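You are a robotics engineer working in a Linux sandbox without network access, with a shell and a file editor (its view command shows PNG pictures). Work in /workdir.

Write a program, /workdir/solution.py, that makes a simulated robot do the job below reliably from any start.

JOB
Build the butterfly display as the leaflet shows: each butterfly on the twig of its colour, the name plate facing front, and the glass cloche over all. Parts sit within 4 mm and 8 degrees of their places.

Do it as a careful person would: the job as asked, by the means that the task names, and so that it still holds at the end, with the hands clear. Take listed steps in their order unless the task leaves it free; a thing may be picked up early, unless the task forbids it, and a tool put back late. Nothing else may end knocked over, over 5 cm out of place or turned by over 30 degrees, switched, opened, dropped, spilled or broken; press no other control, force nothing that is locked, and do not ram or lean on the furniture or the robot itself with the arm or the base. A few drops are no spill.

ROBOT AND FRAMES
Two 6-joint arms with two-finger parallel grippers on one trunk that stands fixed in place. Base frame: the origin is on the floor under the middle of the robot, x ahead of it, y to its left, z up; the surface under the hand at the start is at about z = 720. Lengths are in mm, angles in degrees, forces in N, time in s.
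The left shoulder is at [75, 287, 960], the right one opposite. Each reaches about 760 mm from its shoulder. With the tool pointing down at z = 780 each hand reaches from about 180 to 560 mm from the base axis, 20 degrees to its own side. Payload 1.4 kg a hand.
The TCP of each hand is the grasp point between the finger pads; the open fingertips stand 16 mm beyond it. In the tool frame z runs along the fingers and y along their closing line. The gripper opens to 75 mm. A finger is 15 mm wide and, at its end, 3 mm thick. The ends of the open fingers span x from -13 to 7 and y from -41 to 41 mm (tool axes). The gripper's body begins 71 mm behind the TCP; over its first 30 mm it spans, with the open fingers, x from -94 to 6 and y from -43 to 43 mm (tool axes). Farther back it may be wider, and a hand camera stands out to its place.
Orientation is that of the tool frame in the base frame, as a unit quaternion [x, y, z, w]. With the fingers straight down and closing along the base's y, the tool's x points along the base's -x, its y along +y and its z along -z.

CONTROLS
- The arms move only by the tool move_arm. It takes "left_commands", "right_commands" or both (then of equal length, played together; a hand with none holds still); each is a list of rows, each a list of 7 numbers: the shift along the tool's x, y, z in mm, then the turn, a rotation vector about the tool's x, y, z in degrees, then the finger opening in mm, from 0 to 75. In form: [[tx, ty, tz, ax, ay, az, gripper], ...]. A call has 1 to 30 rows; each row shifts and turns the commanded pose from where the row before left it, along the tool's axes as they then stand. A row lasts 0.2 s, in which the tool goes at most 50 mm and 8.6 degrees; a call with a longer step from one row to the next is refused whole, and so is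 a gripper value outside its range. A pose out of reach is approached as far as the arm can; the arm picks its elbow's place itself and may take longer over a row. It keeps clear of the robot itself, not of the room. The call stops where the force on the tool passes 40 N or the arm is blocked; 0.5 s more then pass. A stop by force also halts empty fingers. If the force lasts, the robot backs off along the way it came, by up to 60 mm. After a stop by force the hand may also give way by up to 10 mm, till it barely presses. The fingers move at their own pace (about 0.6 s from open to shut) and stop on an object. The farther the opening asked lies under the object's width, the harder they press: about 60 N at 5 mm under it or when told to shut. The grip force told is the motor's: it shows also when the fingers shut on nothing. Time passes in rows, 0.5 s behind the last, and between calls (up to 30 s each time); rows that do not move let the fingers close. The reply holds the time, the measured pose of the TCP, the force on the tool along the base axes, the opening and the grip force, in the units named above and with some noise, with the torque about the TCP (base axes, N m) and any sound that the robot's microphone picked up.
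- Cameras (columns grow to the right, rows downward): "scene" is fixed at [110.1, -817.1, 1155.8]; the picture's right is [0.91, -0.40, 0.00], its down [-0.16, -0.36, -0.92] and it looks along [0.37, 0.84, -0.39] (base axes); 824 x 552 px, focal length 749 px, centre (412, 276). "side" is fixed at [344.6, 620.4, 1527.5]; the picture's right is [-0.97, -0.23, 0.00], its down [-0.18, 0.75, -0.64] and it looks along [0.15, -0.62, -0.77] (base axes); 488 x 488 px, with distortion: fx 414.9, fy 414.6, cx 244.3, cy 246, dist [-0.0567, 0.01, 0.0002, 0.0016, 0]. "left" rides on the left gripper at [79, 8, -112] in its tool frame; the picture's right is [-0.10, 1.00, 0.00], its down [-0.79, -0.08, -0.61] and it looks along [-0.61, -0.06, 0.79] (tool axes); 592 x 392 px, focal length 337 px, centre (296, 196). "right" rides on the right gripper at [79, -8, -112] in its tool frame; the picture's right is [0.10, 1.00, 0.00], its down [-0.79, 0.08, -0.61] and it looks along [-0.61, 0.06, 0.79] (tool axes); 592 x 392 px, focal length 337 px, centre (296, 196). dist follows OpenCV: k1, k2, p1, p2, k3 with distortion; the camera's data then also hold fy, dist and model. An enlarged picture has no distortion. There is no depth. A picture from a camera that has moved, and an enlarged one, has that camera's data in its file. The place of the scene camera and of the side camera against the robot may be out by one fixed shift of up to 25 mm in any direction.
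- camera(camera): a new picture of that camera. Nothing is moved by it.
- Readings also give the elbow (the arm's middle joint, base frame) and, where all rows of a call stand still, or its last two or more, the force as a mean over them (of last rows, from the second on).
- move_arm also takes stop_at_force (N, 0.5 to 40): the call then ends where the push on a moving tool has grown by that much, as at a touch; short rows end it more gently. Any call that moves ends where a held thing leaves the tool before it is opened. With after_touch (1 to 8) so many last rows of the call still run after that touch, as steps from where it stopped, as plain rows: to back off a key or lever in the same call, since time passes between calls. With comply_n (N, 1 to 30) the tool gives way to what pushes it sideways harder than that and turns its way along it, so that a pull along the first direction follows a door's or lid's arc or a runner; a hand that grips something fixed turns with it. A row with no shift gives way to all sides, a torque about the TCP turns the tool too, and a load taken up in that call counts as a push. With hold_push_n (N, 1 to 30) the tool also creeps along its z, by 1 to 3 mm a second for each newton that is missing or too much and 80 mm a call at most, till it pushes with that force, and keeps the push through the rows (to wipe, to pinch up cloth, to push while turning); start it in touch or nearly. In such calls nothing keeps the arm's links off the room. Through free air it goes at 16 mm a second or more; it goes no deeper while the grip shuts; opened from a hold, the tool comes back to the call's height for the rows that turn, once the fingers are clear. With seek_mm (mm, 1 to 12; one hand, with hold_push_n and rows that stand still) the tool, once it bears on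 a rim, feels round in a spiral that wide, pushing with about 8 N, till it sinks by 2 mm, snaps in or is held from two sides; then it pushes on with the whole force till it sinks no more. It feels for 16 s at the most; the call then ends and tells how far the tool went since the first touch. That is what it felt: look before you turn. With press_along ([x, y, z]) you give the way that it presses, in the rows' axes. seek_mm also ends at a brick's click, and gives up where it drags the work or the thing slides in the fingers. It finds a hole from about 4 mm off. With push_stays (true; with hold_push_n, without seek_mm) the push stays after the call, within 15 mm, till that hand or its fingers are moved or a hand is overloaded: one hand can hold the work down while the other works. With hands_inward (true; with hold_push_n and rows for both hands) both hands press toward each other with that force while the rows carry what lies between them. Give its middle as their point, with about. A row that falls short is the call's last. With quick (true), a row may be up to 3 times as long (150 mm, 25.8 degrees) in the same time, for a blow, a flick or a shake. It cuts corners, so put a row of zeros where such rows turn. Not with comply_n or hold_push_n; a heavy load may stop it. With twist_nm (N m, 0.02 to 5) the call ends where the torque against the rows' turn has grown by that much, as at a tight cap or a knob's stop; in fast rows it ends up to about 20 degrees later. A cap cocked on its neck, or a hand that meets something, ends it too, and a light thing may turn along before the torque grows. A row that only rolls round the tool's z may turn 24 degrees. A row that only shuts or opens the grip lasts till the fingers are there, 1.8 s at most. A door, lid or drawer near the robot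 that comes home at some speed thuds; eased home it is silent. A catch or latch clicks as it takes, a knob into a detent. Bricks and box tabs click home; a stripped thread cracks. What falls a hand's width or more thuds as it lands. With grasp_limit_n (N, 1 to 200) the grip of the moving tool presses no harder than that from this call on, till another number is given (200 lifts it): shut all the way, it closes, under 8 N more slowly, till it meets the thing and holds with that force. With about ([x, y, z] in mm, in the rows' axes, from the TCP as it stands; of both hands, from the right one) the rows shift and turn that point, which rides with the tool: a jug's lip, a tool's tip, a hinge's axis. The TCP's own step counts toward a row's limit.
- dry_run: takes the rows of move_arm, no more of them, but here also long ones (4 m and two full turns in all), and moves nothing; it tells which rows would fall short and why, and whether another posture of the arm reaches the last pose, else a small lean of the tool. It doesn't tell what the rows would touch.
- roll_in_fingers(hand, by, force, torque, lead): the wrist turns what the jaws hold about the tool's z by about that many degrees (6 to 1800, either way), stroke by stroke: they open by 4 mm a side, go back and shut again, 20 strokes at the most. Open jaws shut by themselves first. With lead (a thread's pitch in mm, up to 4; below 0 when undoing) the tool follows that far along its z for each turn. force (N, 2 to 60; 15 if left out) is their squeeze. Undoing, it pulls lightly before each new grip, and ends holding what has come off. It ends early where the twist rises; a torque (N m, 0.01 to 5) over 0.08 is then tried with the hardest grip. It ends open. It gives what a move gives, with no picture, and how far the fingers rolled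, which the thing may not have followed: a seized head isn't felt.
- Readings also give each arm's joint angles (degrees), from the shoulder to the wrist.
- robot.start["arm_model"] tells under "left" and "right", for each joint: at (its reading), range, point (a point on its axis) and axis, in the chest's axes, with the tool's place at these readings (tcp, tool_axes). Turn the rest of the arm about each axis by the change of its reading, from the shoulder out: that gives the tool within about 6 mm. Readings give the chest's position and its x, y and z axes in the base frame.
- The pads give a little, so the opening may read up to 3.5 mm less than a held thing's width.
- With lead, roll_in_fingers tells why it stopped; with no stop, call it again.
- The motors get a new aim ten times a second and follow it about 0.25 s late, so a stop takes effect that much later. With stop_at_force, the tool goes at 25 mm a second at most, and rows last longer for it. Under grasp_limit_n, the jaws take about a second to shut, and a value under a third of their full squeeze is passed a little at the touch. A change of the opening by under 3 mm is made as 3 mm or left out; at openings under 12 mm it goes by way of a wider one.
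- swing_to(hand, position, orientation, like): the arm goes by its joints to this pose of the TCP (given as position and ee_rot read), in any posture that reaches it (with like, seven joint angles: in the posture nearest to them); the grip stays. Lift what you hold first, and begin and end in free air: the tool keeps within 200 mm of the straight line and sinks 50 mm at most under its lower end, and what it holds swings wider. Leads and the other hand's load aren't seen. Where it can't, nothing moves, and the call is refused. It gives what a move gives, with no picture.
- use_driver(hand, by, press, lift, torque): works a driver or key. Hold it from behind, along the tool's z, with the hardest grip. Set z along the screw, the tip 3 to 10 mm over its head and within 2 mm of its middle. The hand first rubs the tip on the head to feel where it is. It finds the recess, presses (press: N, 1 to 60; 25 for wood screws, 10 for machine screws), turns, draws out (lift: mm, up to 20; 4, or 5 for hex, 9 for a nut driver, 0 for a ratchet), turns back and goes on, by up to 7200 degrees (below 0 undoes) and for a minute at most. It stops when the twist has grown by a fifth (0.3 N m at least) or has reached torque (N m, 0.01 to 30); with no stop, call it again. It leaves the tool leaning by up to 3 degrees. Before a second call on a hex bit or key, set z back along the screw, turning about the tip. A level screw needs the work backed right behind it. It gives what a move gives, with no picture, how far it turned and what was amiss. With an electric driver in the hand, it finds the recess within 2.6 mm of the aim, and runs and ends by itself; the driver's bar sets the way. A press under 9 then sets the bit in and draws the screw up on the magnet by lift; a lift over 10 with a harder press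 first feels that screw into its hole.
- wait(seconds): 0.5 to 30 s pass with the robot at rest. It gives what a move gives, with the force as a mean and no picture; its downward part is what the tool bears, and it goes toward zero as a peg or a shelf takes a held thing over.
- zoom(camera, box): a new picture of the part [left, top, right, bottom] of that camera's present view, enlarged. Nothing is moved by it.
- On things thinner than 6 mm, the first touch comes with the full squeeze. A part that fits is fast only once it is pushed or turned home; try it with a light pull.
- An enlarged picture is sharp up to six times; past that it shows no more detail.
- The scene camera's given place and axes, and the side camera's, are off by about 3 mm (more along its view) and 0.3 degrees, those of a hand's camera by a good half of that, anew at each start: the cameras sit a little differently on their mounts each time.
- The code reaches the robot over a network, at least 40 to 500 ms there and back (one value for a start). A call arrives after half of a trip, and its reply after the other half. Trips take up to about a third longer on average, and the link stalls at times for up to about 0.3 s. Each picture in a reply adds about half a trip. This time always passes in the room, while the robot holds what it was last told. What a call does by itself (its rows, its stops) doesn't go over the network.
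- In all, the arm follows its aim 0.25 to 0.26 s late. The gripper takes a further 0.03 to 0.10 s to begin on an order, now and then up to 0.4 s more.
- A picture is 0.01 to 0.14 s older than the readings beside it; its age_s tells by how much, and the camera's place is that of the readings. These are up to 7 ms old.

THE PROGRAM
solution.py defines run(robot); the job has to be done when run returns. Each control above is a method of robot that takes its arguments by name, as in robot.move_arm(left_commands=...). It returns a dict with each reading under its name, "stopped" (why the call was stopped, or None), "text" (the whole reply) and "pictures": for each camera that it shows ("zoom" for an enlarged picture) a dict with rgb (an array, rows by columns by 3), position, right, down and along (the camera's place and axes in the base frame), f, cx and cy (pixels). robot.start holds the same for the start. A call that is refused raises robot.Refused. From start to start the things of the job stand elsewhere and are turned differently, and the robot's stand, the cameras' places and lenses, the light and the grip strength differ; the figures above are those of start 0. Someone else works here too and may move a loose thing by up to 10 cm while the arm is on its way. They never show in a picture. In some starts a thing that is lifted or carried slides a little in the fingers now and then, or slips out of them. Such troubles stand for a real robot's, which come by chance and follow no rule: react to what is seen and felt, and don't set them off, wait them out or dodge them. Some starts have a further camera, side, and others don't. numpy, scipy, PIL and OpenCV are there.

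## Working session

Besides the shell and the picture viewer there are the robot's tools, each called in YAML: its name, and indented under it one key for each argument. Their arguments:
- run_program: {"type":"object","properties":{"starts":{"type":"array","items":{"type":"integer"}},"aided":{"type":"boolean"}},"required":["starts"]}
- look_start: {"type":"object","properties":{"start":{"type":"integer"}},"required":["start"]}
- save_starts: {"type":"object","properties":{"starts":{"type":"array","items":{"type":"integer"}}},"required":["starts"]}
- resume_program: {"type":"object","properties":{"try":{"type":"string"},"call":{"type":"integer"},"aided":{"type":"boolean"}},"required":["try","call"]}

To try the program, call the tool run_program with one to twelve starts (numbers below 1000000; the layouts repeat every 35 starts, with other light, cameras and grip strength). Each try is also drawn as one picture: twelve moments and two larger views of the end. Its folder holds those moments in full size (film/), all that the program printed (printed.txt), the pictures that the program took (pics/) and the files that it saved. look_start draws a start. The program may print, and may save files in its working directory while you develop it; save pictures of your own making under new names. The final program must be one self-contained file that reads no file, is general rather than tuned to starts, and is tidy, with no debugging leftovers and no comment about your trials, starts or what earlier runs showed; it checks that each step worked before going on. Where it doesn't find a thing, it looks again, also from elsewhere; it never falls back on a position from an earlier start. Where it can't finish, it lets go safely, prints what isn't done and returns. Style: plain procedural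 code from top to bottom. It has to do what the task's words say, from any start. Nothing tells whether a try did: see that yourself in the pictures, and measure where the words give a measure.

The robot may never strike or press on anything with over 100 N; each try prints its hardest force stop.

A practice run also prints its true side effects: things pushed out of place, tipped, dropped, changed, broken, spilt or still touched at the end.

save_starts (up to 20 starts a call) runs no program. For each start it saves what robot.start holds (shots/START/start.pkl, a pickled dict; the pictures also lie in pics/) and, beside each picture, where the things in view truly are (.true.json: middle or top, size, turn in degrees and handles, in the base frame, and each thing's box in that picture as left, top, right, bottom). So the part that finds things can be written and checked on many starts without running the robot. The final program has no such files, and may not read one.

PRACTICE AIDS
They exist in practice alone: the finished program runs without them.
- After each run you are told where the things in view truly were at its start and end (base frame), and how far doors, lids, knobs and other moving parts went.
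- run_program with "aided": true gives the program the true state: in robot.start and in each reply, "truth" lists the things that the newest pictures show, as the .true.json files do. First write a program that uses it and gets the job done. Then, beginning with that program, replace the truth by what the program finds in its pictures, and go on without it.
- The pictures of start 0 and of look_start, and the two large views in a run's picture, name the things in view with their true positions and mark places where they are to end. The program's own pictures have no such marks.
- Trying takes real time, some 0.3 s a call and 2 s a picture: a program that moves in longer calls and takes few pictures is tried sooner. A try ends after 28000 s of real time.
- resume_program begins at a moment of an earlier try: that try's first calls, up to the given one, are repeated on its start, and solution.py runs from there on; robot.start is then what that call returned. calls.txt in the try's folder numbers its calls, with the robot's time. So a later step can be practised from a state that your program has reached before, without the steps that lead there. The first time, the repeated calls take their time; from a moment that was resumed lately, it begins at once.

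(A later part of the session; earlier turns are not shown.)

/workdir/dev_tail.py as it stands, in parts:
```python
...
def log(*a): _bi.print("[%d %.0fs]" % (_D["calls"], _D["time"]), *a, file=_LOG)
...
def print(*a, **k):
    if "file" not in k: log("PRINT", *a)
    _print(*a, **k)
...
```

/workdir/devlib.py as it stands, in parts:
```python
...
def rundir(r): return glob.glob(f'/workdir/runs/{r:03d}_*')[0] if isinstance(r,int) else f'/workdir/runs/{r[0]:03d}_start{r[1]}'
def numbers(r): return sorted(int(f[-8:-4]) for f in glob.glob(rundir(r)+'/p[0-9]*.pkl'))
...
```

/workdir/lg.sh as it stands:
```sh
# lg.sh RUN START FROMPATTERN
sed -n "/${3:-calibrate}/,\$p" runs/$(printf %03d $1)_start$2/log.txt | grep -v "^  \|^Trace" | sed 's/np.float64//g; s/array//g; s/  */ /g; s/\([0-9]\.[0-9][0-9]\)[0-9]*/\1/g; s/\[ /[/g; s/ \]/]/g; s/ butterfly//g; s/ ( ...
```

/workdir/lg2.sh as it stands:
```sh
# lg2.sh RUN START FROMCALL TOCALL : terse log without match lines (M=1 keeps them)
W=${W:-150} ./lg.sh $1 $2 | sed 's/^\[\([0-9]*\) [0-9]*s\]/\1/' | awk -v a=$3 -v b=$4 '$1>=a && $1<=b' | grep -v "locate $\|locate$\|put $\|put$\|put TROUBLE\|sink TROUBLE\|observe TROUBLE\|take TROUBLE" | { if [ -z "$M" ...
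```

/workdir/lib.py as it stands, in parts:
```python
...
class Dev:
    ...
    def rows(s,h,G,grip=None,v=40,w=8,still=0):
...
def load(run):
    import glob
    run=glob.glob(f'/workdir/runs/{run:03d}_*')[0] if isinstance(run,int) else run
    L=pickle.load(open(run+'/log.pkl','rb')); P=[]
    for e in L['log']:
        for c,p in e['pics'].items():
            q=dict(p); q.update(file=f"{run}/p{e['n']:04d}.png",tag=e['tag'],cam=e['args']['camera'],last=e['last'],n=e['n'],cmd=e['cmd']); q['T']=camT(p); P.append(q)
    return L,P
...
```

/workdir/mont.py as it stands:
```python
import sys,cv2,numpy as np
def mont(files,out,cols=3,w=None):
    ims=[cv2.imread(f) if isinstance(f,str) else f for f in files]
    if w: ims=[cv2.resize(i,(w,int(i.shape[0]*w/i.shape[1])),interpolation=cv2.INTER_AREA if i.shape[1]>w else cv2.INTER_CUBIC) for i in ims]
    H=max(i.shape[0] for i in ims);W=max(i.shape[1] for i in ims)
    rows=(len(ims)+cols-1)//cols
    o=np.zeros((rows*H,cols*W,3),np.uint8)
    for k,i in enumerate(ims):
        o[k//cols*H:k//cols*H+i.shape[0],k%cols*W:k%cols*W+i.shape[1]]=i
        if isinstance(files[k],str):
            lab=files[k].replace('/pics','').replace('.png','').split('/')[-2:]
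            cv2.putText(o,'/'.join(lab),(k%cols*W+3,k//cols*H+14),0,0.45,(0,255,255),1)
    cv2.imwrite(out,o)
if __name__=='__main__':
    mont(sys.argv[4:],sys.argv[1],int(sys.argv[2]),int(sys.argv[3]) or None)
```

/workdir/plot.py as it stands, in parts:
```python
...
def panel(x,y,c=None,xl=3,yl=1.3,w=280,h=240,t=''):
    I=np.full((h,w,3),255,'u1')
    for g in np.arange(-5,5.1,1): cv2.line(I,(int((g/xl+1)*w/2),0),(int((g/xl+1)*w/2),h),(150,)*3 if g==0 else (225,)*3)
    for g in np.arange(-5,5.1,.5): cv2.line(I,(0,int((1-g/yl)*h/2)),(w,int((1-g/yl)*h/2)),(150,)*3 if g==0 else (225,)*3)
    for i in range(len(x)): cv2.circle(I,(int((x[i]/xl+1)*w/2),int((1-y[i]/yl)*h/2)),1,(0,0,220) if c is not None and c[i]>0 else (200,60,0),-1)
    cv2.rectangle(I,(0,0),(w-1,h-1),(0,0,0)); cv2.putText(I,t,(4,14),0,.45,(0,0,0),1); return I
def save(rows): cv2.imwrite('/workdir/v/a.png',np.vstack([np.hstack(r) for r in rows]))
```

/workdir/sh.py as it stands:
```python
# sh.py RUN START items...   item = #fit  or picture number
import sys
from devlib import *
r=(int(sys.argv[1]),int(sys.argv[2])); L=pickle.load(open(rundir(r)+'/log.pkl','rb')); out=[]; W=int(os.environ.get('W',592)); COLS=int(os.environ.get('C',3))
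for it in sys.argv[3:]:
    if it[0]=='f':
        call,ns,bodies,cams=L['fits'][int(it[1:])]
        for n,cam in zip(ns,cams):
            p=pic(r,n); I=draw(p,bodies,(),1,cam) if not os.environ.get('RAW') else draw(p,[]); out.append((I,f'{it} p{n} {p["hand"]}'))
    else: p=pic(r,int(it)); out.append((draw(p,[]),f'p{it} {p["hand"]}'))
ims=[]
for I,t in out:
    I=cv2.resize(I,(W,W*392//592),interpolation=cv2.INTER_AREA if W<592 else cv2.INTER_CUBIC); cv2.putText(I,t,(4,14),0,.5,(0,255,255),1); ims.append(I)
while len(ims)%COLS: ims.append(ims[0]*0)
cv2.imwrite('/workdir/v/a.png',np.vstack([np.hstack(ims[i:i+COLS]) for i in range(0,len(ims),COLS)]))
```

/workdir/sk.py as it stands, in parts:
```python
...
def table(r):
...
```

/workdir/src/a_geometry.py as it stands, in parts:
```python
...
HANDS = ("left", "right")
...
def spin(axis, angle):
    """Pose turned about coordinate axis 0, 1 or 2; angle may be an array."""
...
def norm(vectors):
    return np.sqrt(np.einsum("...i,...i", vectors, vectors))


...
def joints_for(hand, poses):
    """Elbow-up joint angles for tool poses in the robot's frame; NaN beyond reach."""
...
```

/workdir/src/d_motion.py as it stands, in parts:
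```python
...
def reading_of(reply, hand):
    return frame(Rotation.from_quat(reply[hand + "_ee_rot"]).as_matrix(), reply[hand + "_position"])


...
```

```bash
cd /workdir && cat > pk.py <<'EOF'
exec(open('/workdir/sk.py').read().split("if __name__")[0])
import re
for st in map(int,sys.argv[2:]):
    r=(int(sys.argv[1]),st); T=table(r); ns=set(numbers(r)); log=open(rundir(r)+'/log.txt').read()
    obs={int(m[1]):np.array(m[2].split(),float) for m in re.finditer(r'\[(\d+) \d+s\] observe off \[(.*?)\]',log)}
    byc={t['call']:t for t in T}
    for c,o in obs.items():
        seq=[]; k=c-2
        while k in byc and k not in ns: seq.insert(0,byc[k]); k-=1
        if len(seq)<2 or seq[0]['name']=='cloche': continue
        e=seq[0]['entry']
        idx=[i for i in range(1,len(seq)) if seq[i-1]['cmd'][2]-seq[i]['cmd'][2]>5 and e-1<seq[i-1]['off'][2]<e+4.1]
        if not idx: continue
        i=idx[-1]
        print(st,c,seq[0]['name'][:5],'n%d'%i,'hov',(seq[i-1]['off']-[0,0,e]).round(1),'->',' '.join(str((t['off']-[0,0,e]).round(1)) for t in seq[i:]),'seen',(o[:3]-[0,0,e]).round(1),'FAIL' if o[2]-e>-2.8 else '')
EOF
python3 pk.py 20 7 2 15 | sed 's/  */ /g; s/\[ /[/g; s/ \]/]/g'
```

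```text
7 165 snail n3 hov [1.1 1.1 3.1] -> [2.4 -1.4 -0.2] [3.4 -3.6 -0.4] seen [3.3 -4.9 -0.2] FAIL
7 224 snail n9 hov [-0.5 -0.8 2.5] -> [0. -0.3 -7.1] seen [0. -0.1 -7.2] 
7 268 toads n2 hov [-0.1 0.1 0.2] -> [1.1 -0.4 -3.] [0.2 -0.2 -4.1] seen [0.6 -0.3 -3.8] 
7 318 name n6 hov [0.7 -0.8 1.8] -> [0.8 -0.2 -4.1] seen [0.7 -0.4 -3.5] 
7 383 lower n4 hov [-0.3 -0.8 1.3] -> [1. -0.3 -3.8] [0.2 0.2 -6.4] seen [-0.5 0.3 -6.6] 
7 425 blue n1 hov [-0.4 0.2 3.5] -> [1.2 2.5 -0.1] [-0.5 1.2 -5.8] seen [-0.3 0.6 -4.7] 
7 474 white n2 hov [0.8 -1.8 2.8] -> [2.6 -1.4 -2.4] [-0.1 -0.8 -6.1] seen [-0.5 -0.5 -6.2] 
7 517 green n4 hov [-0.4 -0.3 1.6] -> [1.4 2.4 -1.2] [-0.6 0.7 -6.8] seen [-0.7 -0.4 -6.5] 
7 555 orang n2 hov [-0.5 0.7 1.3] -> [0.2 0.8 -4.] [0.8 0.3 -5.7] seen [0.3 -2.1 -7.8] 
7 618 upper n4 hov [0.6 -0.3 2.9] -> [1.9 -0.5 -4.1] seen [1. -0.6 -4.4] 
7 660 pink n4 hov [-0. -0.4 2.6] -> [1.4 1.1 -1.7] [-0. 0.7 -6.] seen [-0.1 0.7 -4.8] 
7 704 yello n2 hov [0.6 -0.8 3.2] -> [0.7 -0.2 -4.1] seen [0. -0.4 -4.7] 
7 741 purpl n2 hov [0.4 -0.4 2.4] -> [-0.8 -0.7 -5.5] seen [-0.5 -1.1 -5.4] 
7 784 teal n2 hov [0.3 -1. 1.8] -> [1.4 -0.2 -3.8] [-0.3 -0.3 -6.6] seen [-0.5 -0.8 -6.8] 
7 826 red b n4 hov [0.2 -1.1 1.9] -> [-0.1 -0.6 -3.9] [-0.5 -0.7 -4.8] seen [2.2 -1.2 -5.7] 
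2 109 fir c n2 hov [-0.4 -0.1 2.3] -> [1.1 -0.7 -3.6] [-0. 0.1 -5.6] seen [-0.1 -0.2 -3.2] 
2 151 snail n2 hov [0.4 -0.1 2.2] -> [0.6 -0.6 -3.3] [-0.2 0.4 -6.5] seen [-0.5 -0.5 -7.2] 
2 252 toads n3 hov [0.3 -0.5 1.8] -> [-0.7 0.9 -5.6] seen [-1.1 0.5 -5.2] 
2 296 name n5 hov [0.9 -1.7 2.2] -> [1.3 0.5 -1.1] [0.6 -0.5 -7.6] seen [0. -0.6 -7.7] 
2 366 fir c n6 hov [0.3 0.4 1.4] -> [-0.6 0.5 -2.1] [-0.8 0.7 -4.9] seen [-0.5 -1.4 -4.9] 
2 406 lower n2 hov [-0.3 -0.1 2.4] -> [0.2 0.5 -4.7] seen [0.6 0.3 -4.7] 
2 449 blue n3 hov [0. 0.6 2.4] -> [1.2 -0.7 -4.] seen [1.5 -1. -3.3] 
2 494 white n6 hov [0.3 -1.1 1.6] -> [1. 0.1 -4.2] seen [0.7 -1.4 -5.8] 
2 549 green n7 hov [0.1 -1.5 0.6] -> [1.1 -0.2 -4.1] seen [-4. 4.9 -1.5] FAIL
2 592 green n7 hov [0.4 -0.5 0.8] -> [2.1 0.1 -3.3] [2.1 0.2 -3.2] [1.3 0.2 -3.5] seen [0.7 -0.7 -3.5] 
2 678 green n1 hov [-0.6 1.1 1.5] -> [0.6 -0.3 -3.7] [0.1 -0.2 -6.2] seen [0.4 -1.7 -5.8] 
2 720 orang n3 hov [0.5 -0.6 3.6] -> [0.6 -0.4 -6.3] seen [0. 0.6 -6.3] 
2 771 upper n1 hov [-0.1 -0.8 4.] -> [3.3 -0.1 -0.5] seen [2.2 0.8 0.4] FAIL
2 788 upper n2 hov [-0.6 1. 1.6] -> [-0.1 1.6 -4.] [0.9 0.1 -4.3] seen [-0.4 0.5 -4.5] 
2 836 pink n6 hov [-0.1 -0.2 0.6] -> [-0.2 0.1 -7.] seen [0.6 -1.6 -7.] 
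2 916 purpl n5 hov [-0.4 1.3 2.8] -> [-0.1 0. -5.3] seen [-0.1 0. -5.9] 
2 968 teal n5 hov [0.4 0.7 3.3] -> [0.7 0.3 -4.] seen [1.5 -1.6 -3.4] 
2 1066 purpl n2 hov [0.2 -0.5 2.2] -> [-0.5 0.6 -6.4] seen [-0.3 1.4 -7.2] 
15 179 fir c n4 hov [0.6 -0.3 3.4] -> [0.5 -0.9 -4.6] seen [1. -0.1 -4.8] 
15 225 snail n2 hov [1.1 1.4 2.1] -> [1.9 -1.4 0.2] [2.4 -0.4 -0.9] [1.2 -1.4 -1.4] seen [0.3 -2.3 -0.1] FAIL
15 246 snail n6 hov [-0.2 0.1 2.4] -> [0.2 -0. -3.] [0.4 -0.2 -4.5] seen [0.3 -0.1 -3.3] 
15 298 toads n4 hov [-0.2 0.4 3.1] -> [1.2 -0.6 -0.6] [0.4 -0.1 -4.5] seen [-1.5 -1.2 -6.3] 
15 334 name n2 hov [0.7 -1.3 2.] -> [-0.5 -0.7 -5.9] seen [-0.3 -0.3 -5.7] 
15 387 lower n1 hov [-0.3 0.2 1.3] -> [0.4 0.3 -5.7] seen [-0.4 0.2 -5.8] 
15 435 blue n5 hov [-0.4 0.8 1.1] -> [1. 1.2 -3.2] [-1.2 -0.7 -8.5] seen [-0.8 0.6 -9.1] 
15 478 white n1 hov [0.3 0. 2.8] -> [-0.3 0.1 -4.9] seen [0.6 -1.3 -4.8] 
15 538 green n2 hov [0.6 -0.1 3.1] -> [0.6 -0. -6.3] seen [1.2 -0.9 -6.4] 
15 577 orang n2 hov [0.2 -0.2 2.9] -> [0.8 0.2 -4.2] seen [1.1 -4.2 -5.8] 
15 594 orang n1 hov [0.1 0.2 3.6] -> [0.6 0.4 -5.7] seen [-0. -0.6 -10.8] 
15 677 fir c n10 hov [-0.1 0.4 3.] -> [2. 1.5 -2.] [2.1 1.6 -2.] [2. 1.5 -2.1] seen [-0.1 2.8 -1.9] FAIL
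15 713 fir c n5 hov [0.3 0.3 2.9] -> [2.1 1.6 -0.3] [2.1 1.3 -0.4] [2.3 0.7 -0.6] seen [1.2 1.6 0.2] FAIL
15 733 fir c n1 hov [0.1 -0.3 3.4] -> [3.9 1.8 0.] seen [0.5 4.4 0.] FAIL
15 754 fir c n1 hov [-0.2 -0.3 2.9] -> [0.7 0.9 -3.9] [0.5 0.6 -5.9] seen [4.4 -1. -4.2] 
15 779 fir c n3 hov [-0.4 0.1 2.1] -> [2.4 1.1 -0.1] [2.1 1.4 -0.4] [2.3 1. -0.5] seen [-2.1 -0.1 -2.3] FAIL
```

```bash
cd /workdir && ls *.py | tr '\n' ' '; cat > lag4.py <<'EOF'
exec(open('/workdir/devlib.py').read())
import matplotlib; matplotlib.use('Agg'); import matplotlib.pyplot as plt
EOF
python3 lag4.py; ls -t *.md *.txt 2>/dev/null
```

```text
build.py cal0.py cfit.py col.py dev_extra.py dev_tail.py devlib.py dry.py ed.py ed_.py ev.py kin.py kin2.py lag.py lag2.py lag3.py layouts.py lib.py meas.py mont.py mv.py pk.py pl.py pl2.py plan.py plot.py prof.py sfm.py sh.py sight.py sk.py solution.py t.py t2.py weak.py NOTES.mdTraceback (most recent call last):
  File "/workdir/lag4.py", line 2, in <module>
    import matplotlib; matplotlib.use('Agg'); import matplotlib.pyplot as plt
    ^^^^^^^^^^^^^^^^^
ModuleNotFoundError: No module named 'matplotlib'
```

```bash
cd /workdir; cat plot.py | head -30
```

```text
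import numpy as np,cv2
def panel(x,y,c=None,xl=3,yl=1.3,w=280,h=240,t=''):
    I=np.full((h,w,3),255,'u1')
    for g in np.arange(-5,5.1,1): cv2.line(I,(int((g/xl+1)*w/2),0),(int((g/xl+1)*w/2),h),(150,)*3 if g==0 else (225,)*3)
    for g in np.arange(-5,5.1,.5): cv2.line(I,(0,int((1-g/yl)*h/2)),(w,int((1-g/yl)*h/2)),(150,)*3 if g==0 else (225,)*3)
    for i in range(len(x)): cv2.circle(I,(int((x[i]/xl+1)*w/2),int((1-y[i]/yl)*h/2)),1,(0,0,220) if c is not None and c[i]>0 else (200,60,0),-1)
    cv2.rectangle(I,(0,0),(w-1,h-1),(0,0,0)); cv2.putText(I,t,(4,14),0,.45,(0,0,0),1); return I
def save(rows): cv2.imwrite('/workdir/v/a.png',np.vstack([np.hstack(r) for r in rows]))
```

```bash
cd /workdir && cat > lag4.py <<'EOF'
exec(open('/workdir/devlib.py').read())
import plot
D=[]
for st in (0,2,7,15,18):
    r=(20,st); L=pickle.load(open(rundir(r)+'/log.pkl','rb'))
    for hand in HANDS:
        prev=None
        for call,h,k,rep,c in L['moves']:
            if h!=hand or call>860: continue
            j=joints_for(h,reading_of(rep,h)); jc=joints_for(h,c); rows=k[h+'_commands']
            if prev is not None:
                d=c[:3,3]-prev[2][:3,3]
                if norm(d)<25 and norm(d)>0.01: D.append(np.r_[jc-prev[1],prev[1]-prev[0],jc-j,j,len(rows),norm(d),d[2],rows[0][6]>1,h=='left'])
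            prev=j,jc,c
D=np.array(D); D=D[np.isfinite(D).all(1)]; np.save('v/lag.npy',D); print(len(D))
dc,l0,l1=D[:,:6],D[:,6:12],D[:,12:18]; free=D[:,27]>0
print(free.sum())
plot.save([[plot.panel((dc+l0)[free,k],l1[free,k],D[free,24]>1,t='j%d lag vs wanted (open hand)'%(k+1)) for k in range(6)],[plot.panel(l0[free,k],l1[free,k],dc[free,k]>0,xl=1.3,t='lag vs lag before') for k in range(6)]])
EOF
python3 lag4.py
```

```text
1801
484
```

View /workdir/v/a.png

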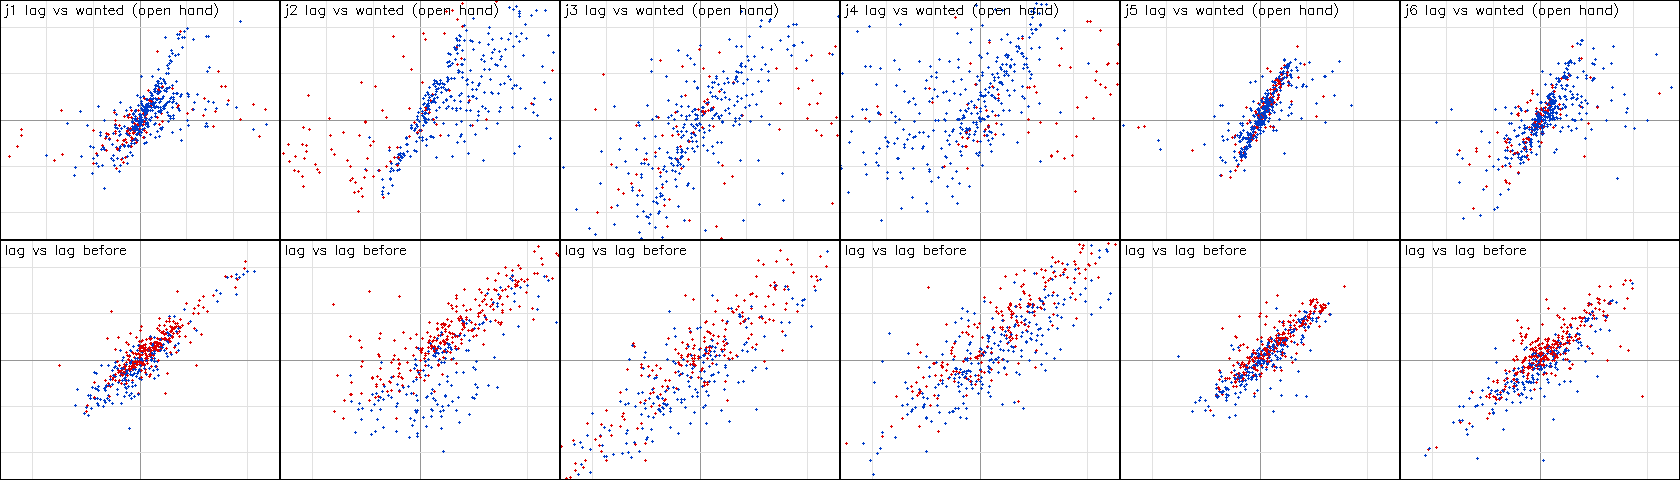

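```bash
cd /workdir && cat > lag5.py <<'EOF'
exec(open('/workdir/sk.py').read().split("if __name__")[0])
D=[]
for st in (0,2,7,15,18):
    r=(20,st); T={t['call']:t for t in table(r)}; L=pickle.load(open(rundir(r)+'/log.pkl','rb'))
    for hand in HANDS:
        prev=None
        for call,h,k,rep,c in L['moves']:
            if h!=hand or call>860: continue
            R=reading_of(rep,h); rows=k[h+'_commands']
            if prev is not None:
                d=c[:3,3]-prev[1][:3,3]; e=R[:3,3]-prev[0][:3,3]-d; l0=prev[0][:3,3]-prev[1][:3,3]
                free=(call in T and T[call]['off'][2]>T[call]['entry']+0.7 and (call-1 not in T or T[call-1]['off'][2]>T[call]['entry']+0.7)) or rows[0][6]>1
                Z=spin(2,-joints_for(h,R)[0])[:3,:3]
                if norm(d)<30 and free: D.append(np.r_[len(rows),Z@d,Z@e,Z@l0,Z@prev[2],Z@prev[3]])
                prev=R,c,d,e
            else: prev=R,c,np.zeros(3),np.zeros(3)
D=np.array(D); np.save('v/lag.npy',D); n=norm(D[:,1:4])
for rows in (1,2,3):
    for lo,hi in ((0,.01),(.01,.7),(.7,1.2),(1.2,2),(2,4),(4,8),(8,15),(15,30)):
        m=(D[:,0]==rows)&(n>=lo)&(n<hi)
        if m.sum()>6: print(rows,lo,hi,m.sum(),'mean',D[m,4:7].mean(0),'sd',D[m,4:7].std(0))
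m=(D[:,0]==1)&(n>.01)&(n<4)
X=np.c_[D[m,1:4],D[m,7:]]; B=np.linalg.lstsq(X,D[m,4:7],rcond=None)[0]; print(B.T); print(D[m,4:7].std(0),(D[m,4:7]-X@B).std(0))
EOF
python3 lag5.py
```

```text
1 0.01 0.7 26 mean [-0.17 -0.09  0.13] sd [0.58 0.56 0.97]
1 0.7 1.2 174 mean [ 0.   -0.07 -0.11] sd [0.65 0.56 0.97]
1 1.2 2 208 mean [0.12 0.01 0.02] sd [0.7  0.61 1.15]
1 2 4 223 mean [ 0.14 -0.06  0.14] sd [1.03 0.74 1.7 ]
1 4 8 153 mean [0.14 0.04 0.33] sd [1.12 0.91 2.17]
1 8 15 187 mean [-0.17 -0.02 -0.13] sd [1.15 0.96 1.89]
1 15 30 15 mean [0.74 0.09 1.06] sd [1.66 1.27 4.52]
2 0 0.01 63 mean [-0.17 -0.01 -0.79] sd [0.63 0.53 0.93]
2 2 4 14 mean [ 0.26 -0.71  0.54] sd [0.81 0.88 1.58]
2 8 15 68 mean [-1.56  0.27 -4.86] sd [1.47 0.97 2.56]
2 15 30 58 mean [ 0.64 -0.23  0.64] sd [1.4  1.16 1.72]
3 0.01 0.7 10 mean [-0.2  -0.18 -0.51] sd [0.64 0.72 0.74]
3 4 8 9 mean [ 0.66 -0.39  3.04] sd [1.45 1.06 2.99]
3 8 15 8 mean [0.59 0.13 1.65] sd [1.49 0.85 4.98]
3 15 30 10 mean [0.87 0.11 1.96] sd [ 4.03  1.36 10.5 ]
[[ 0.28 -0.06 -0.12 -0.04 -0.   -0.01  0.01 -0.    0.    0.09 -0.02  0.  ]
 [ 0.13 -0.27 -0.01 -0.   -0.07 -0.01 -0.    0.01  0.    0.08 -0.31 -0.01]
 [ 1.13 -0.09 -0.37  0.    0.03 -0.14  0.01  0.    0.01  0.55 -0.02 -0.05]]
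[0.82 0.65 1.33] [0.78 0.59 1.12]
```

```bash
cd /workdir && M=1 ./lg2.sh 20 2 520 690 | cut -c1-170 | grep -v "plan"
```

```text
522 take width 10.5
528 registered #140 [527, 528] lower branch s0.86 yaw 1.1 [-0.2 -1.4 -0.3] [0.7 -0.4 0.7]
528 match #141 [527, 528] green [46.9 -25.6 50. -1.4 -2.3 1.4] d[0.9 -0.8 1.2 -1.3 -1.8 0.1] r0.72 s0.72
528 observe off [1.7 -1. 28.5 -1.5 -2.3 0.3] drift [-0.4 -0.8 0.1]
533 registered #142 [532, 533] lower branch s0.83 yaw 1.0 [-0.9 -0.2 -0.2] [0.8 -0.2 0.7]
533 match #143 [532, 533] green [44.7 -27.5 38.2 -4.8 -0.1 1.2] d[-0.4 -4. -0.6 -4.6 0.1 0.1] r0.66 s0.69
533 observe off [-0.5 -2.8 16.7 -4.8 -0.1 0.2] drift [-1.1 0.3 0.2]
539 registered #144 [538, 539] lower branch s0.80 yaw 0.9 [-0.6 -1.2 -0.9] [0.5 -0.1 0.7]
539 match #145 [538, 539] green [43.7 -25.6 34.5 -0.6 1.2 1.1] d[-1.1 0.7 0.2 -0.6 0.7 0.] r0.68 s0.72
539 observe off [-1.5 -0.9 13. -0.6 1.2 0.1] drift [-0.7 -0.6 -0.5]
549 registered #146 [548, 549] lower branch s0.73 yaw 1.8 [-3.5 -0.7 -3.2] [0.6 -1.3 -0.4]
549 match #147 [548, 549] green [41.4 -19.3 32. 3.7 0.6 1.1] d[-0.7 4.8 3.5 3.7 0.7 0.1] r0.69 s0.71
549 observe off [-4. 4.9 10.5 3.7 0.5 -0.7] drift [-4.9 0.1 -1.4]
550 PRINT green: it does not go in; trying again
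558 registered #148 [557, 558] lower branch s0.82 yaw 1.7 [-0.8 -1.3 -0.2] [0.4 -0.2 0.7]
558 match #149 [557, 558] green [47.7 -20.9 48.6 5.6 -1.1 1.6] d[1.2 4.1 0.6 5.8 -0.7 0.] r0.71 s0.77
558 observe off [2.4 3.3 27.1 5.6 -1.2 -0.1] drift [-1.1 -0.6 0.3]
563 registered #150 [562, 563] lower branch s0.86 yaw 1.7 [-0.9 -1. -0.3] [0.5 -0.3 0.6]
563 match #151 [562, 563] green [45.3 -28.4 39.3 -4.6 0.5 1.9] d[-0.4 -4.2 1. -5. 0.6 0.] r0.61 s0.68
563 observe off [-0.3 -4.1 17.8 -4.6 0.5 0.2] drift [-1.1 -0.5 0.1]
568 registered #152 [567, 568] lower branch s0.81 yaw 1.6 [-1.2 -1.4 -1.6] [0.5 -0.3 0.6]
568 match #153 [567, 568] green [44.2 -18.9 36.7 4.6 0.7 1.8] d[-0.3 5.4 0.6 4.9 0.9 -0.] r0.62 s0.76
568 observe off [-1.1 5.4 15.2 4.6 0.6 0.2] drift [-1.4 -0.8 -1.2]
574 registered #154 [573, 574] lower branch s0.85 yaw 1.7 [-0.6 -0.9 -0.2] [0.5 -0.3 0.7]
574 match #155 [573, 574] green [45.2 -28.9 37.4 -5.2 -0.9 1.8] d[0.5 -5.2 -0.7 -5. -1.2 0.1] r0.66 s0.69
574 observe off [-0.4 -4.7 15.9 -5.2 -0.8 0.1] drift [-0.8 -0.5 0.2]
580 registered #156 [579, 580] lower branch s0.80 yaw 1.7 [-0.9 -0.5 -0.2] [0.5 -0.3 0.6]
580 match #157 [579, 580] green [43.5 -25.3 36.2 -0.9 0.9 1.7] d[-0.9 -0.7 0.1 -0.7 0.9 0.1] r0.65 s0.70
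580 observe off [-1.9 -1. 14.7 -0.9 0.9 0.] drift [-1.1 0.1 0.3]
592 registered #158 [591, 592] lower branch s0.58 yaw 2.1 [-1.7 -1.2 -0.1] [-0.3 -1.5 -0.6]
592 match #159 [591, 592] green [46.3 -24.6 30. 1.2 -1.7 1.7] d[0.7 0.2 -0.3 1.1 -1. -0.] r0.71 s0.73
592 observe off [0.7 -0.7 8.5 1.1 -1.7 -0.4] drift [-2.3 -0.7 0.7]
597 registered #160 [596, 597] lower branch NONE
597 PRINT green: the lower branch is not seen where it was; trying again
604 registered #161 [603, 604] lower branch NONE
604 PRINT green: the lower branch is not seen where it was; trying again
611 registered #162 [610, 611] lower branch NONE
611 PRINT green: the lower branch is not seen where it was; trying again
617 registered #163 [616, 617] lower branch NONE
617 PRINT green: the lower branch is not seen where it was; trying again
623 registered #164 [622, 623] tray s0.58 yaw 0.0 [-0.3 -0.2 0.2] [0.1 1.4 1.9]
623 match #165 [622, 623] green [-96.2 -307.7 -9.6 -0.8 6.5 140.] d[-3.6 -2.5 -1.4 -5.1 1.9 -0.1] r0.45 s0.73
623 match #166 [622, 623] green [-91.1 -307.2 -9.8 -7.2 6.8 140.] d[1.5 -2. -1.6 -7. -2.7 0.1] r0.33 s0.62
623 match #167 [622, 623] green [-98.2 -299.1 -8.1 18.1 -22.3 138.4] d[-5.6 6.1 0. 20.8 8. 0.6] r0.37 s0.51
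623 match #168 [622, 623] green [-98.2 -299.5 -8.1 18.5 -21.1 139.6] d[-5.6 5.7 0. 19.9 8.6 1.6] r0.38 s0.53
623 match #169 [622, 623] green [-98.1 -299.3 -8.1 18.2 -21.9 139.2] d[-5.5 5.9 0. 20.4 8.1 1.3] r0.36 s0.49
623 observe off [-0.8 2.9 21.8 4.5 2.3 0.1] drift [0.2 -0.3 -0.7]
629 registered #170 [628, 629] tray s0.65 yaw 0.0 [-0.4 -0.7 0.2] [0.6 -0.7 0.7]
629 match #171 [628, 629] green [-94.4 -306.1 -14.5 0.8 0.5 139.9] d[-0.1 -0.1 -0.2 0.1 0.4 0.] r0.47 s0.79
629 match #172 [628, 629] green [-94.3 -306.2 -14.5 0.5 0.5 139.8] d[-0. -0.2 -0.3 0. 0.2 -0.1] r0.47 s0.77
629 match #173 [628, 629] green [-94.3 -306.2 -14.5 0.3 0.5 139.7] d[0. -0.2 -0.3 -0.1 0.1 -0.2] r0.47 s0.77
629 match #174 [628, 629] green [-94.3 -306.3 -14.5 0.3 0.6 139.6] d[0. -0.3 -0.3 -0.1 0.1 -0.2] r0.47 s0.77
629 match #175 [628, 629] green [-94.3 -306.3 -14.5 0.3 0.6 139.6] d[0. -0.3 -0.3 -0.1 0.1 -0.2] r0.47 s0.77
629 observe off [-1.2 0.5 16.9 0.5 -0.4 -0.1] drift [-0.1 -0.7 -0.8]
633 registered #176 [632, 633] tray s0.60 yaw 0.0 [-0.3 -0.8 0.5] [0.5 -0.6 1.3]
633 match #177 [632, 633] green [-94.3 -305.2 -23.6 0.4 0.6 139.9] d[-0.2 -0.1 0.2 -0.2 0.1 -0.] r0.48 s0.79
633 match #178 [632, 633] green [-94.3 -305.2 -23.6 0.3 0.7 139.9] d[-0.2 -0.2 0.2 -0.3 0.1 -0.] r0.47 s0.76
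633 match #179 [632, 633] green [-94.3 -305.3 -23.6 0.3 0.8 139.8] d[-0.2 -0.2 0.2 -0.4 0.1 -0.1] r0.47 s0.77
633 match #180 [632, 633] green [-94.2 -305.2 -23.6 0.2 0.6 139.8] d[-0.1 -0.2 0.2 -0.2 -0. -0.1] r0.47 s0.75
633 match #181 [632, 633] green [-94.2 -305.2 -23.6 0.2 0.6 139.8] d[-0.1 -0.2 0.2 -0.2 -0. -0.1] r0.47 s0.75
633 observe off [-0.7 -0.3 7.8 0.5 -0.1 -0.1] drift [0.2 -0.9 -0.5]
636 registered #182 [635, 636] tray s0.67 yaw 0.0 [-0.4 -0.9 0.5] [0.6 -2.2 0.6]
636 match #183 [635, 636] green [-94.3 -305.3 -32. 0.6 1.1 139.9] d[-0.5 -0.2 0. -0.5 0.5 0.] r0.47 s0.78
636 match #184 [635, 636] green [-94.3 -305.3 -32. 0.6 1.1 139.9] d[-0.5 -0.2 0. -0.6 0.5 -0.] r0.48 s0.79
636 match #185 [635, 636] green [-94.3 -305.4 -32. 0.5 1.4 139.9] d[-0.5 -0.3 0. -0.8 0.5 -0.1] r0.48 s0.80
636 match #186 [635, 636] green [-94.3 -305.4 -32. 0.4 1.1 139.9] d[-0.4 -0.3 0. -0.6 0.3 -0.1] r0.47 s0.77
636 match #187 [635, 636] green [-94.3 -305.4 -32. 0.4 1.1 139.9] d[-0.4 -0.3 0. -0.6 0.3 -0.1] r0.47 s0.77
636 observe off [-0.7 -0.2 -0.6 0.9 -0.1 -0.1] drift [0.2 -1. -0.6]
636 sink [0.8 0.2 -0.8]
639 ===== green
644 match #188 [642, 644] green [-95.5 -304.6 -31. 6.9 1.9 143.1] d[-0.5 0.4 0.4 0.4 5.4 3.3] r0.76 s0.74
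644 is_seated green False [-151.1 -275.4 -52.5 6.9 1.8 141.1]
647 match #189 [647] green [-95.6 -305.2 -31.2 6.9 2.6 143.6] d[-0.1 -0.6 -0.2 -0.5 0.1 0.5] r0.49 s0.70
649 match #190 [649] green [-95.3 -304.9 -31.4 7. 2.4 143.7] d[0.3 0.3 -0.2 0.2 0. 0.1] r0.47 s0.64
658 take width 10.6
663 registered #191 [662, 663] lower branch s0.82 yaw -0.2 [-0.7 -1.3 0.] [-0. -0.6 0.5]
663 match #192 [662, 663] green [45.5 -24.7 45.1 -2.5 -1.5 2.1] d[1.7 -0.4 0.2 -2.3 -1.6 -0.] r0.73 s0.80
663 observe off [0.9 0.9 23.6 -2.5 -1.5 2.3] drift [-0.9 -0.7 0.4]
669 registered #193 [668, 669] lower branch s0.82 yaw -0.4 [-1.2 0. -0.7] [-0.2 -0.5 0.6]
669 match #194 [668, 669] green [44.1 -24.5 38.4 0.5 0.3 -0.3] d[-0.1 -0. 0.7 0.6 0.1 -0.] r0.71 s0.77
669 observe off [-0.5 1.2 16.9 0.5 0.3 0.1] drift [-1.5 0.6 -0.2]
673 registered #195 [672, 673] lower branch s0.81 yaw -0.2 [-1.4 -0.4 -0.5] [-0. -0.6 0.5]
673 match #196 [672, 673] green [45.8 -25.7 38.8 0.5 -0. -0.4] d[0.6 0.7 -0. 0.1 -0.4 0.] r0.72 s0.76
673 observe off [1.2 -0. 17.3 0.5 -0. -0.1] drift [-1.6 0.1 -0.1]
678 registered #197 [677, 678] lower branch s0.79 yaw -0.7 [-1.3 -0.6 -0.2] [-0.1 -0.6 0.6]
678 match #198 [677, 678] green [44.8 -27.6 27.7 -1. 0.5 -0.2] d[-0.2 -1.4 0.2 -1.5 0.5 0.] r0.67 s0.72
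678 observe off [0.4 -1.7 6.2 -1. 0.5 0.4] drift [-1.3 -0.2 0.1]
681 registered #199 [680, 681] lower branch s0.83 yaw -0.7 [-1.3 -0.3 0.5] [-0.2 -0.4 0.6]
681 match #200 [680, 681] green [44.9 -27.3 22.6 -0.3 1.1 -0.4] d[-0.4 -1.1 -0.1 -0.8 1.2 -0.] r0.69 s0.74
681 observe off [0.6 -1.4 1.1 -0.3 1.1 0.3] drift [-1.2 -0. 0.6]
681 sink [0.5 -0.1 0.5]
686 registered #201 [685, 686] lower branch s0.79 yaw -0.7 [-0.4 -0.5 0.6] [-1.3 -0.3 -0.4]
686 match #202 [685, 686] green [43.7 -25.8 21.7 -1.1 0.6 -1.5] d[-0.7 0.1 0.2 -1.1 0.6 -0.8] r0.76 s0.76
686 is_seated green True [-0.7 0.1 0.2 -1.1 0.6 -0.8]
686 ===== orange
690 match #203 [688, 690] orange [56.5 -290.4 -32.4 -0.1 -0.1 -0.4] d[-0.7 -0.6 0.9 0.1 0.5 -0.4] r0.76 s0.66
690 is_seated orange False [55.9 -237.8 -53.9 -0.1 -0.1 0.3]
```

```bash
cd /workdir && C=2 W=700 python3 sh.py 20 2 f151 f153 f160
```

```text
(no output)
```

View /workdir/v/a.png

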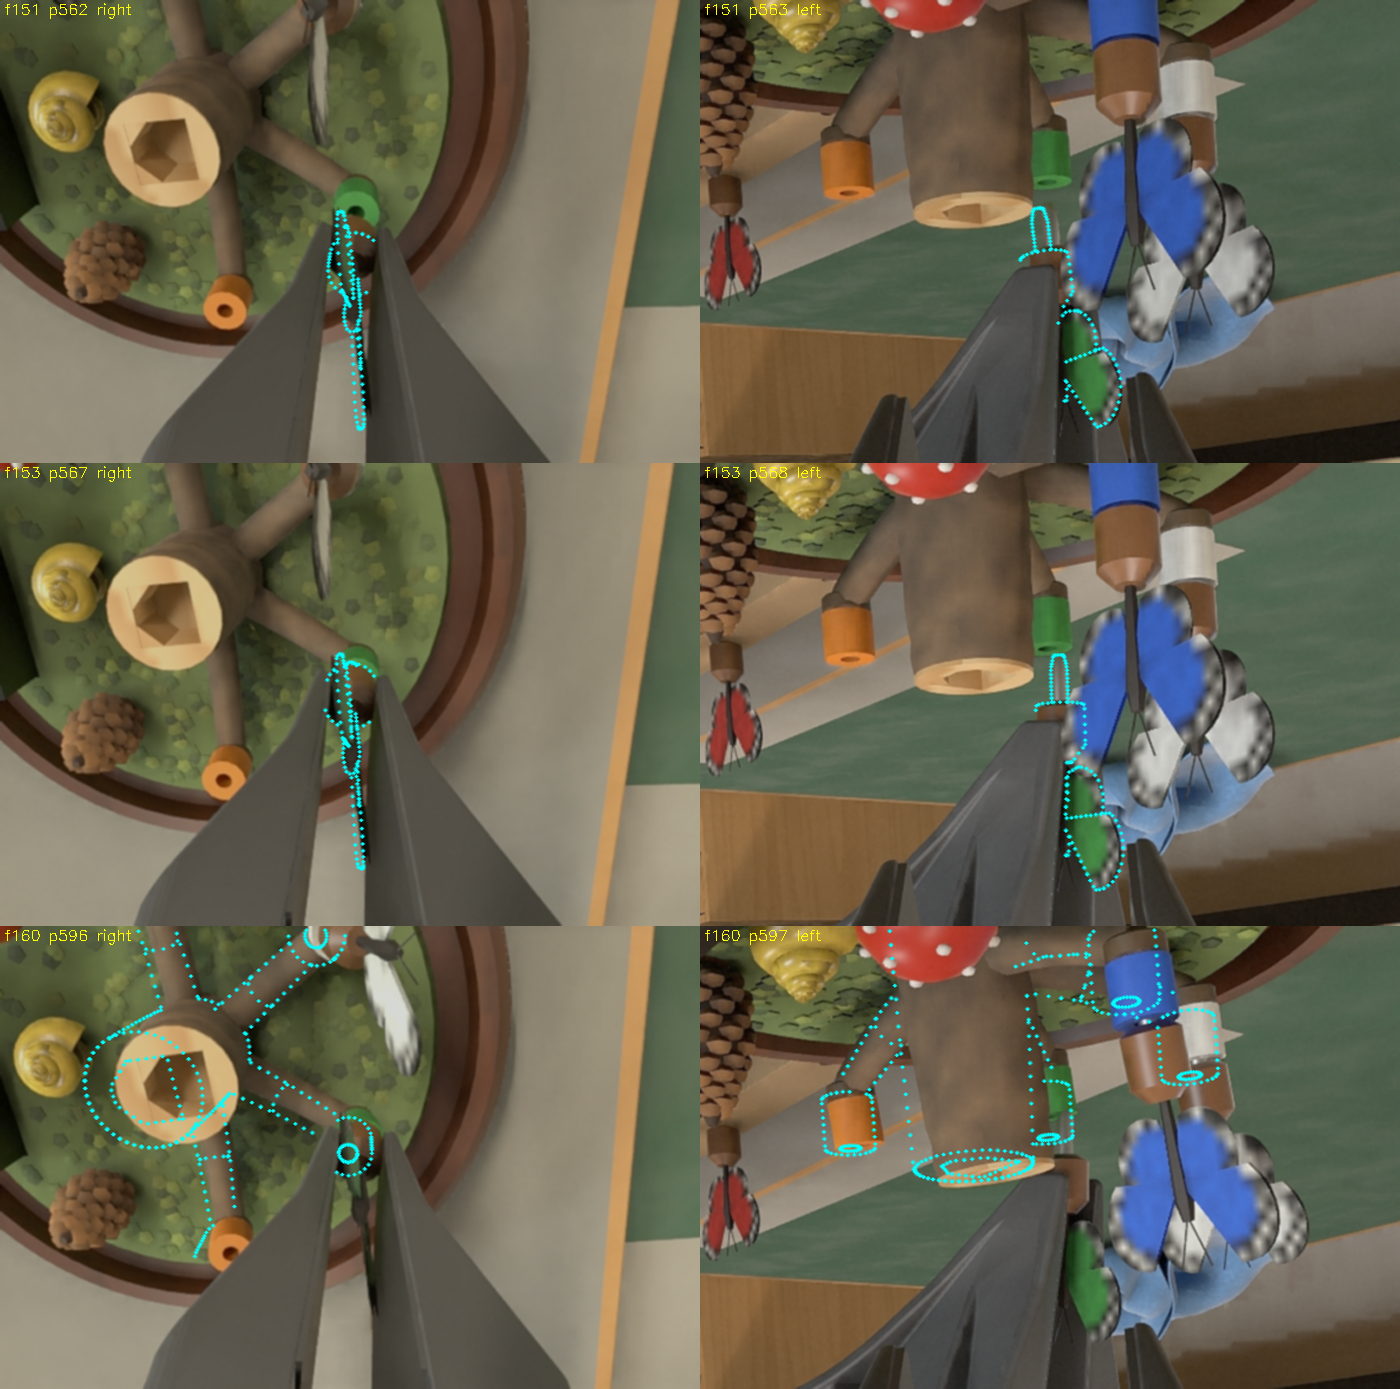

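```bash
cd /workdir && C=4 W=480 python3 sh.py 20 2 f146 f158 f161 f163; python3 sk.py 20 2 540 547 581 602 | cut -c1-150
```

```text
540 r green 2 cmd [-3.8  1.5 12.8] at [-1.2 -1.1 11.3] lag [ 0.27 -0.92  1.48 -0.63  0.2   0.45] F [10  4  0] t0.6
541 r green 1 cmd [-2.4  1.  14.9] at [ 1.8 -0.1 17.3] lag [ 0.15 -0.67  1.86 -0.73  0.18  0.44] F [1 0 0] t0.1
542 r green 1 cmd [-3.5 -0.1 12.4] at [-0.5 -1.1 12.6] lag [ 0.08 -0.99  2.03 -1.01  0.31  0.34] F [3 0 0] t0.6
543 r green 1 cmd [-2.7 -0.4 13.5] at [-1.  -1.2 12.3] lag [ 0.02 -0.54  0.85 -0.25  0.3   0.2 ] F [-1  0  0] t0.6
544 r green 1 cmd [-1.5 -0.7 14.8] at [ 2.1 -1.7 18.2] lag [ 0.1  -0.27  1.33 -0.52  0.27  0.38] F [ 1  1 -1] t0.0
545 r green 1 cmd [-2.7 -0.7 11.6] at [ 1.4 -1.5 14.6] lag [ 0.07 -0.6   1.9  -0.84  0.33  0.36] F [2 1 2] t0.2
546 r green 1 cmd [-3.5 -0.5 11.2] at [ 0.1 -1.5 12.6] lag [ 0.12 -0.8   1.9  -0.85  0.19  0.36] F [1 0 0] t0.4
547 r green 2 cmd [-3.2 -0.4  4.6] at [ 1.1 -0.2  7.9] lag [-0.04 -0.29  1.35 -0.31  0.33  0.31] F [10  1  0] t0.1
581 r green 1 cmd [-2.8  1.4 16.4] at [-0.4  0.2 15.6] lag [ 0.04 -0.86  1.59 -0.77  0.39 -0.05] F [ 0  0 -2] t0.3
582 r green 1 cmd [-2.4  0.8 17.1] at [ 0.6 -0.7 18. ] lag [ 0.11 -0.82  1.88 -1.01  0.33  0.01] F [-3  0 -1] t0.2
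583 r green 1 cmd [-2.8  0.9 15.9] at [-1.4 -0.5 15. ] lag [ 0.07 -0.75  1.37 -0.82  0.34  0.08] F [-8 -1 -1] t0.4
584 r green 1 cmd [-1.7  1.4 17.1] at [ 1.9 -0.2 20.1] lag [ 0.14 -0.5   1.72 -0.9   0.31  0.02] F [-8 -1  0] t0.1
585 r green 2 cmd [-3.2  1.3 12.5] at [-2.   0.6 11.7] lag [-0.01 -0.68  1.25 -0.75  0.34  0.08] F [7 1 0] t0.4
586 r green 1 cmd [-1.9  1.8 14.2] at [ 2.  -0.4 17.7] lag [ 0.21 -0.35  1.53 -0.73  0.35  0.24] F [-2  0  0] t0.3
587 r green 1 cmd [-3.5  1.7 11.4] at [ 0.4 -0.5 12.8] lag [ 0.22 -0.52  1.39 -0.54  0.31  0.09] F [3 1 0] t0.1
588 r green 2 cmd [-3.8  1.9  4.6] at [2.1 0.1 8.7] lag [ 0.21 -0.52  1.97 -0.71  0.34  0.2 ] F [4 1 2] t0.5
589 r green 1 cmd [-5.7  1.8  2.4] at [2.1 0.2 8.8] lag [ 0.25 -0.23  1.86 -0.38  0.31  0.27] F [7 1 0] t1.0
590 r green 1 cmd [-7.   1.7  0.8] at [1.3 0.2 8.5] lag [ 0.25  0.13  1.45 -0.04  0.28  0.28] F [-1  1  1] t0.7
593 r green 3 cmd [-9.6  0.4 -7.6] at [1.9 0.7 7.1] lag [ 0.32  0.35  2.46 -0.6  -0.21  0.5 ] F [7 1 3] t0.8
594 r green 2 cmd [-12.   -1.4 -13.2] at [2.  0.8 6.4] lag [ 0.28  0.98  2.23 -0.12 -0.5   0.43] F [10  1  4] t1.1
595 r green 1 cmd [-14.   -2.5 -16.9] at [ 1.9 -0.1  5. ] lag [ 0.43  1.08  2.42 -0.06 -0.88  0.5 ] F [-8 -2  4] t0.9
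598 r green 3 cmd [ 2.4 -1.8 21. ] at [-6.7 -4.5  5.9] lag [-0.07 -1.18 -0.84 -0.47  0.44 -0.02] F [-4 -1  0] t1.7
599 r green 2 cmd [10.7  1.2 45.6] at [-0.8 -4.2 20.8] lag [-0.01 -1.99 -1.16 -0.5   0.95 -0.12] F [-6  0 -1] t0.4
600 r green 3 cmd [ 0.6 -1.7 32. ] at [ 3.  -0.6 39.9] lag [-0.09  0.74  0.3  -0.12  0.06 -0.23] F [-5 -1  0] t0.9
601 r green 1 cmd [-2.7 -1.2 16.2] at [-0.3 -1.7 22.4] lag [ 0.06  0.67  0.13 -0.03  0.16  0.03] F [-11  -2  -1] t0.2
```

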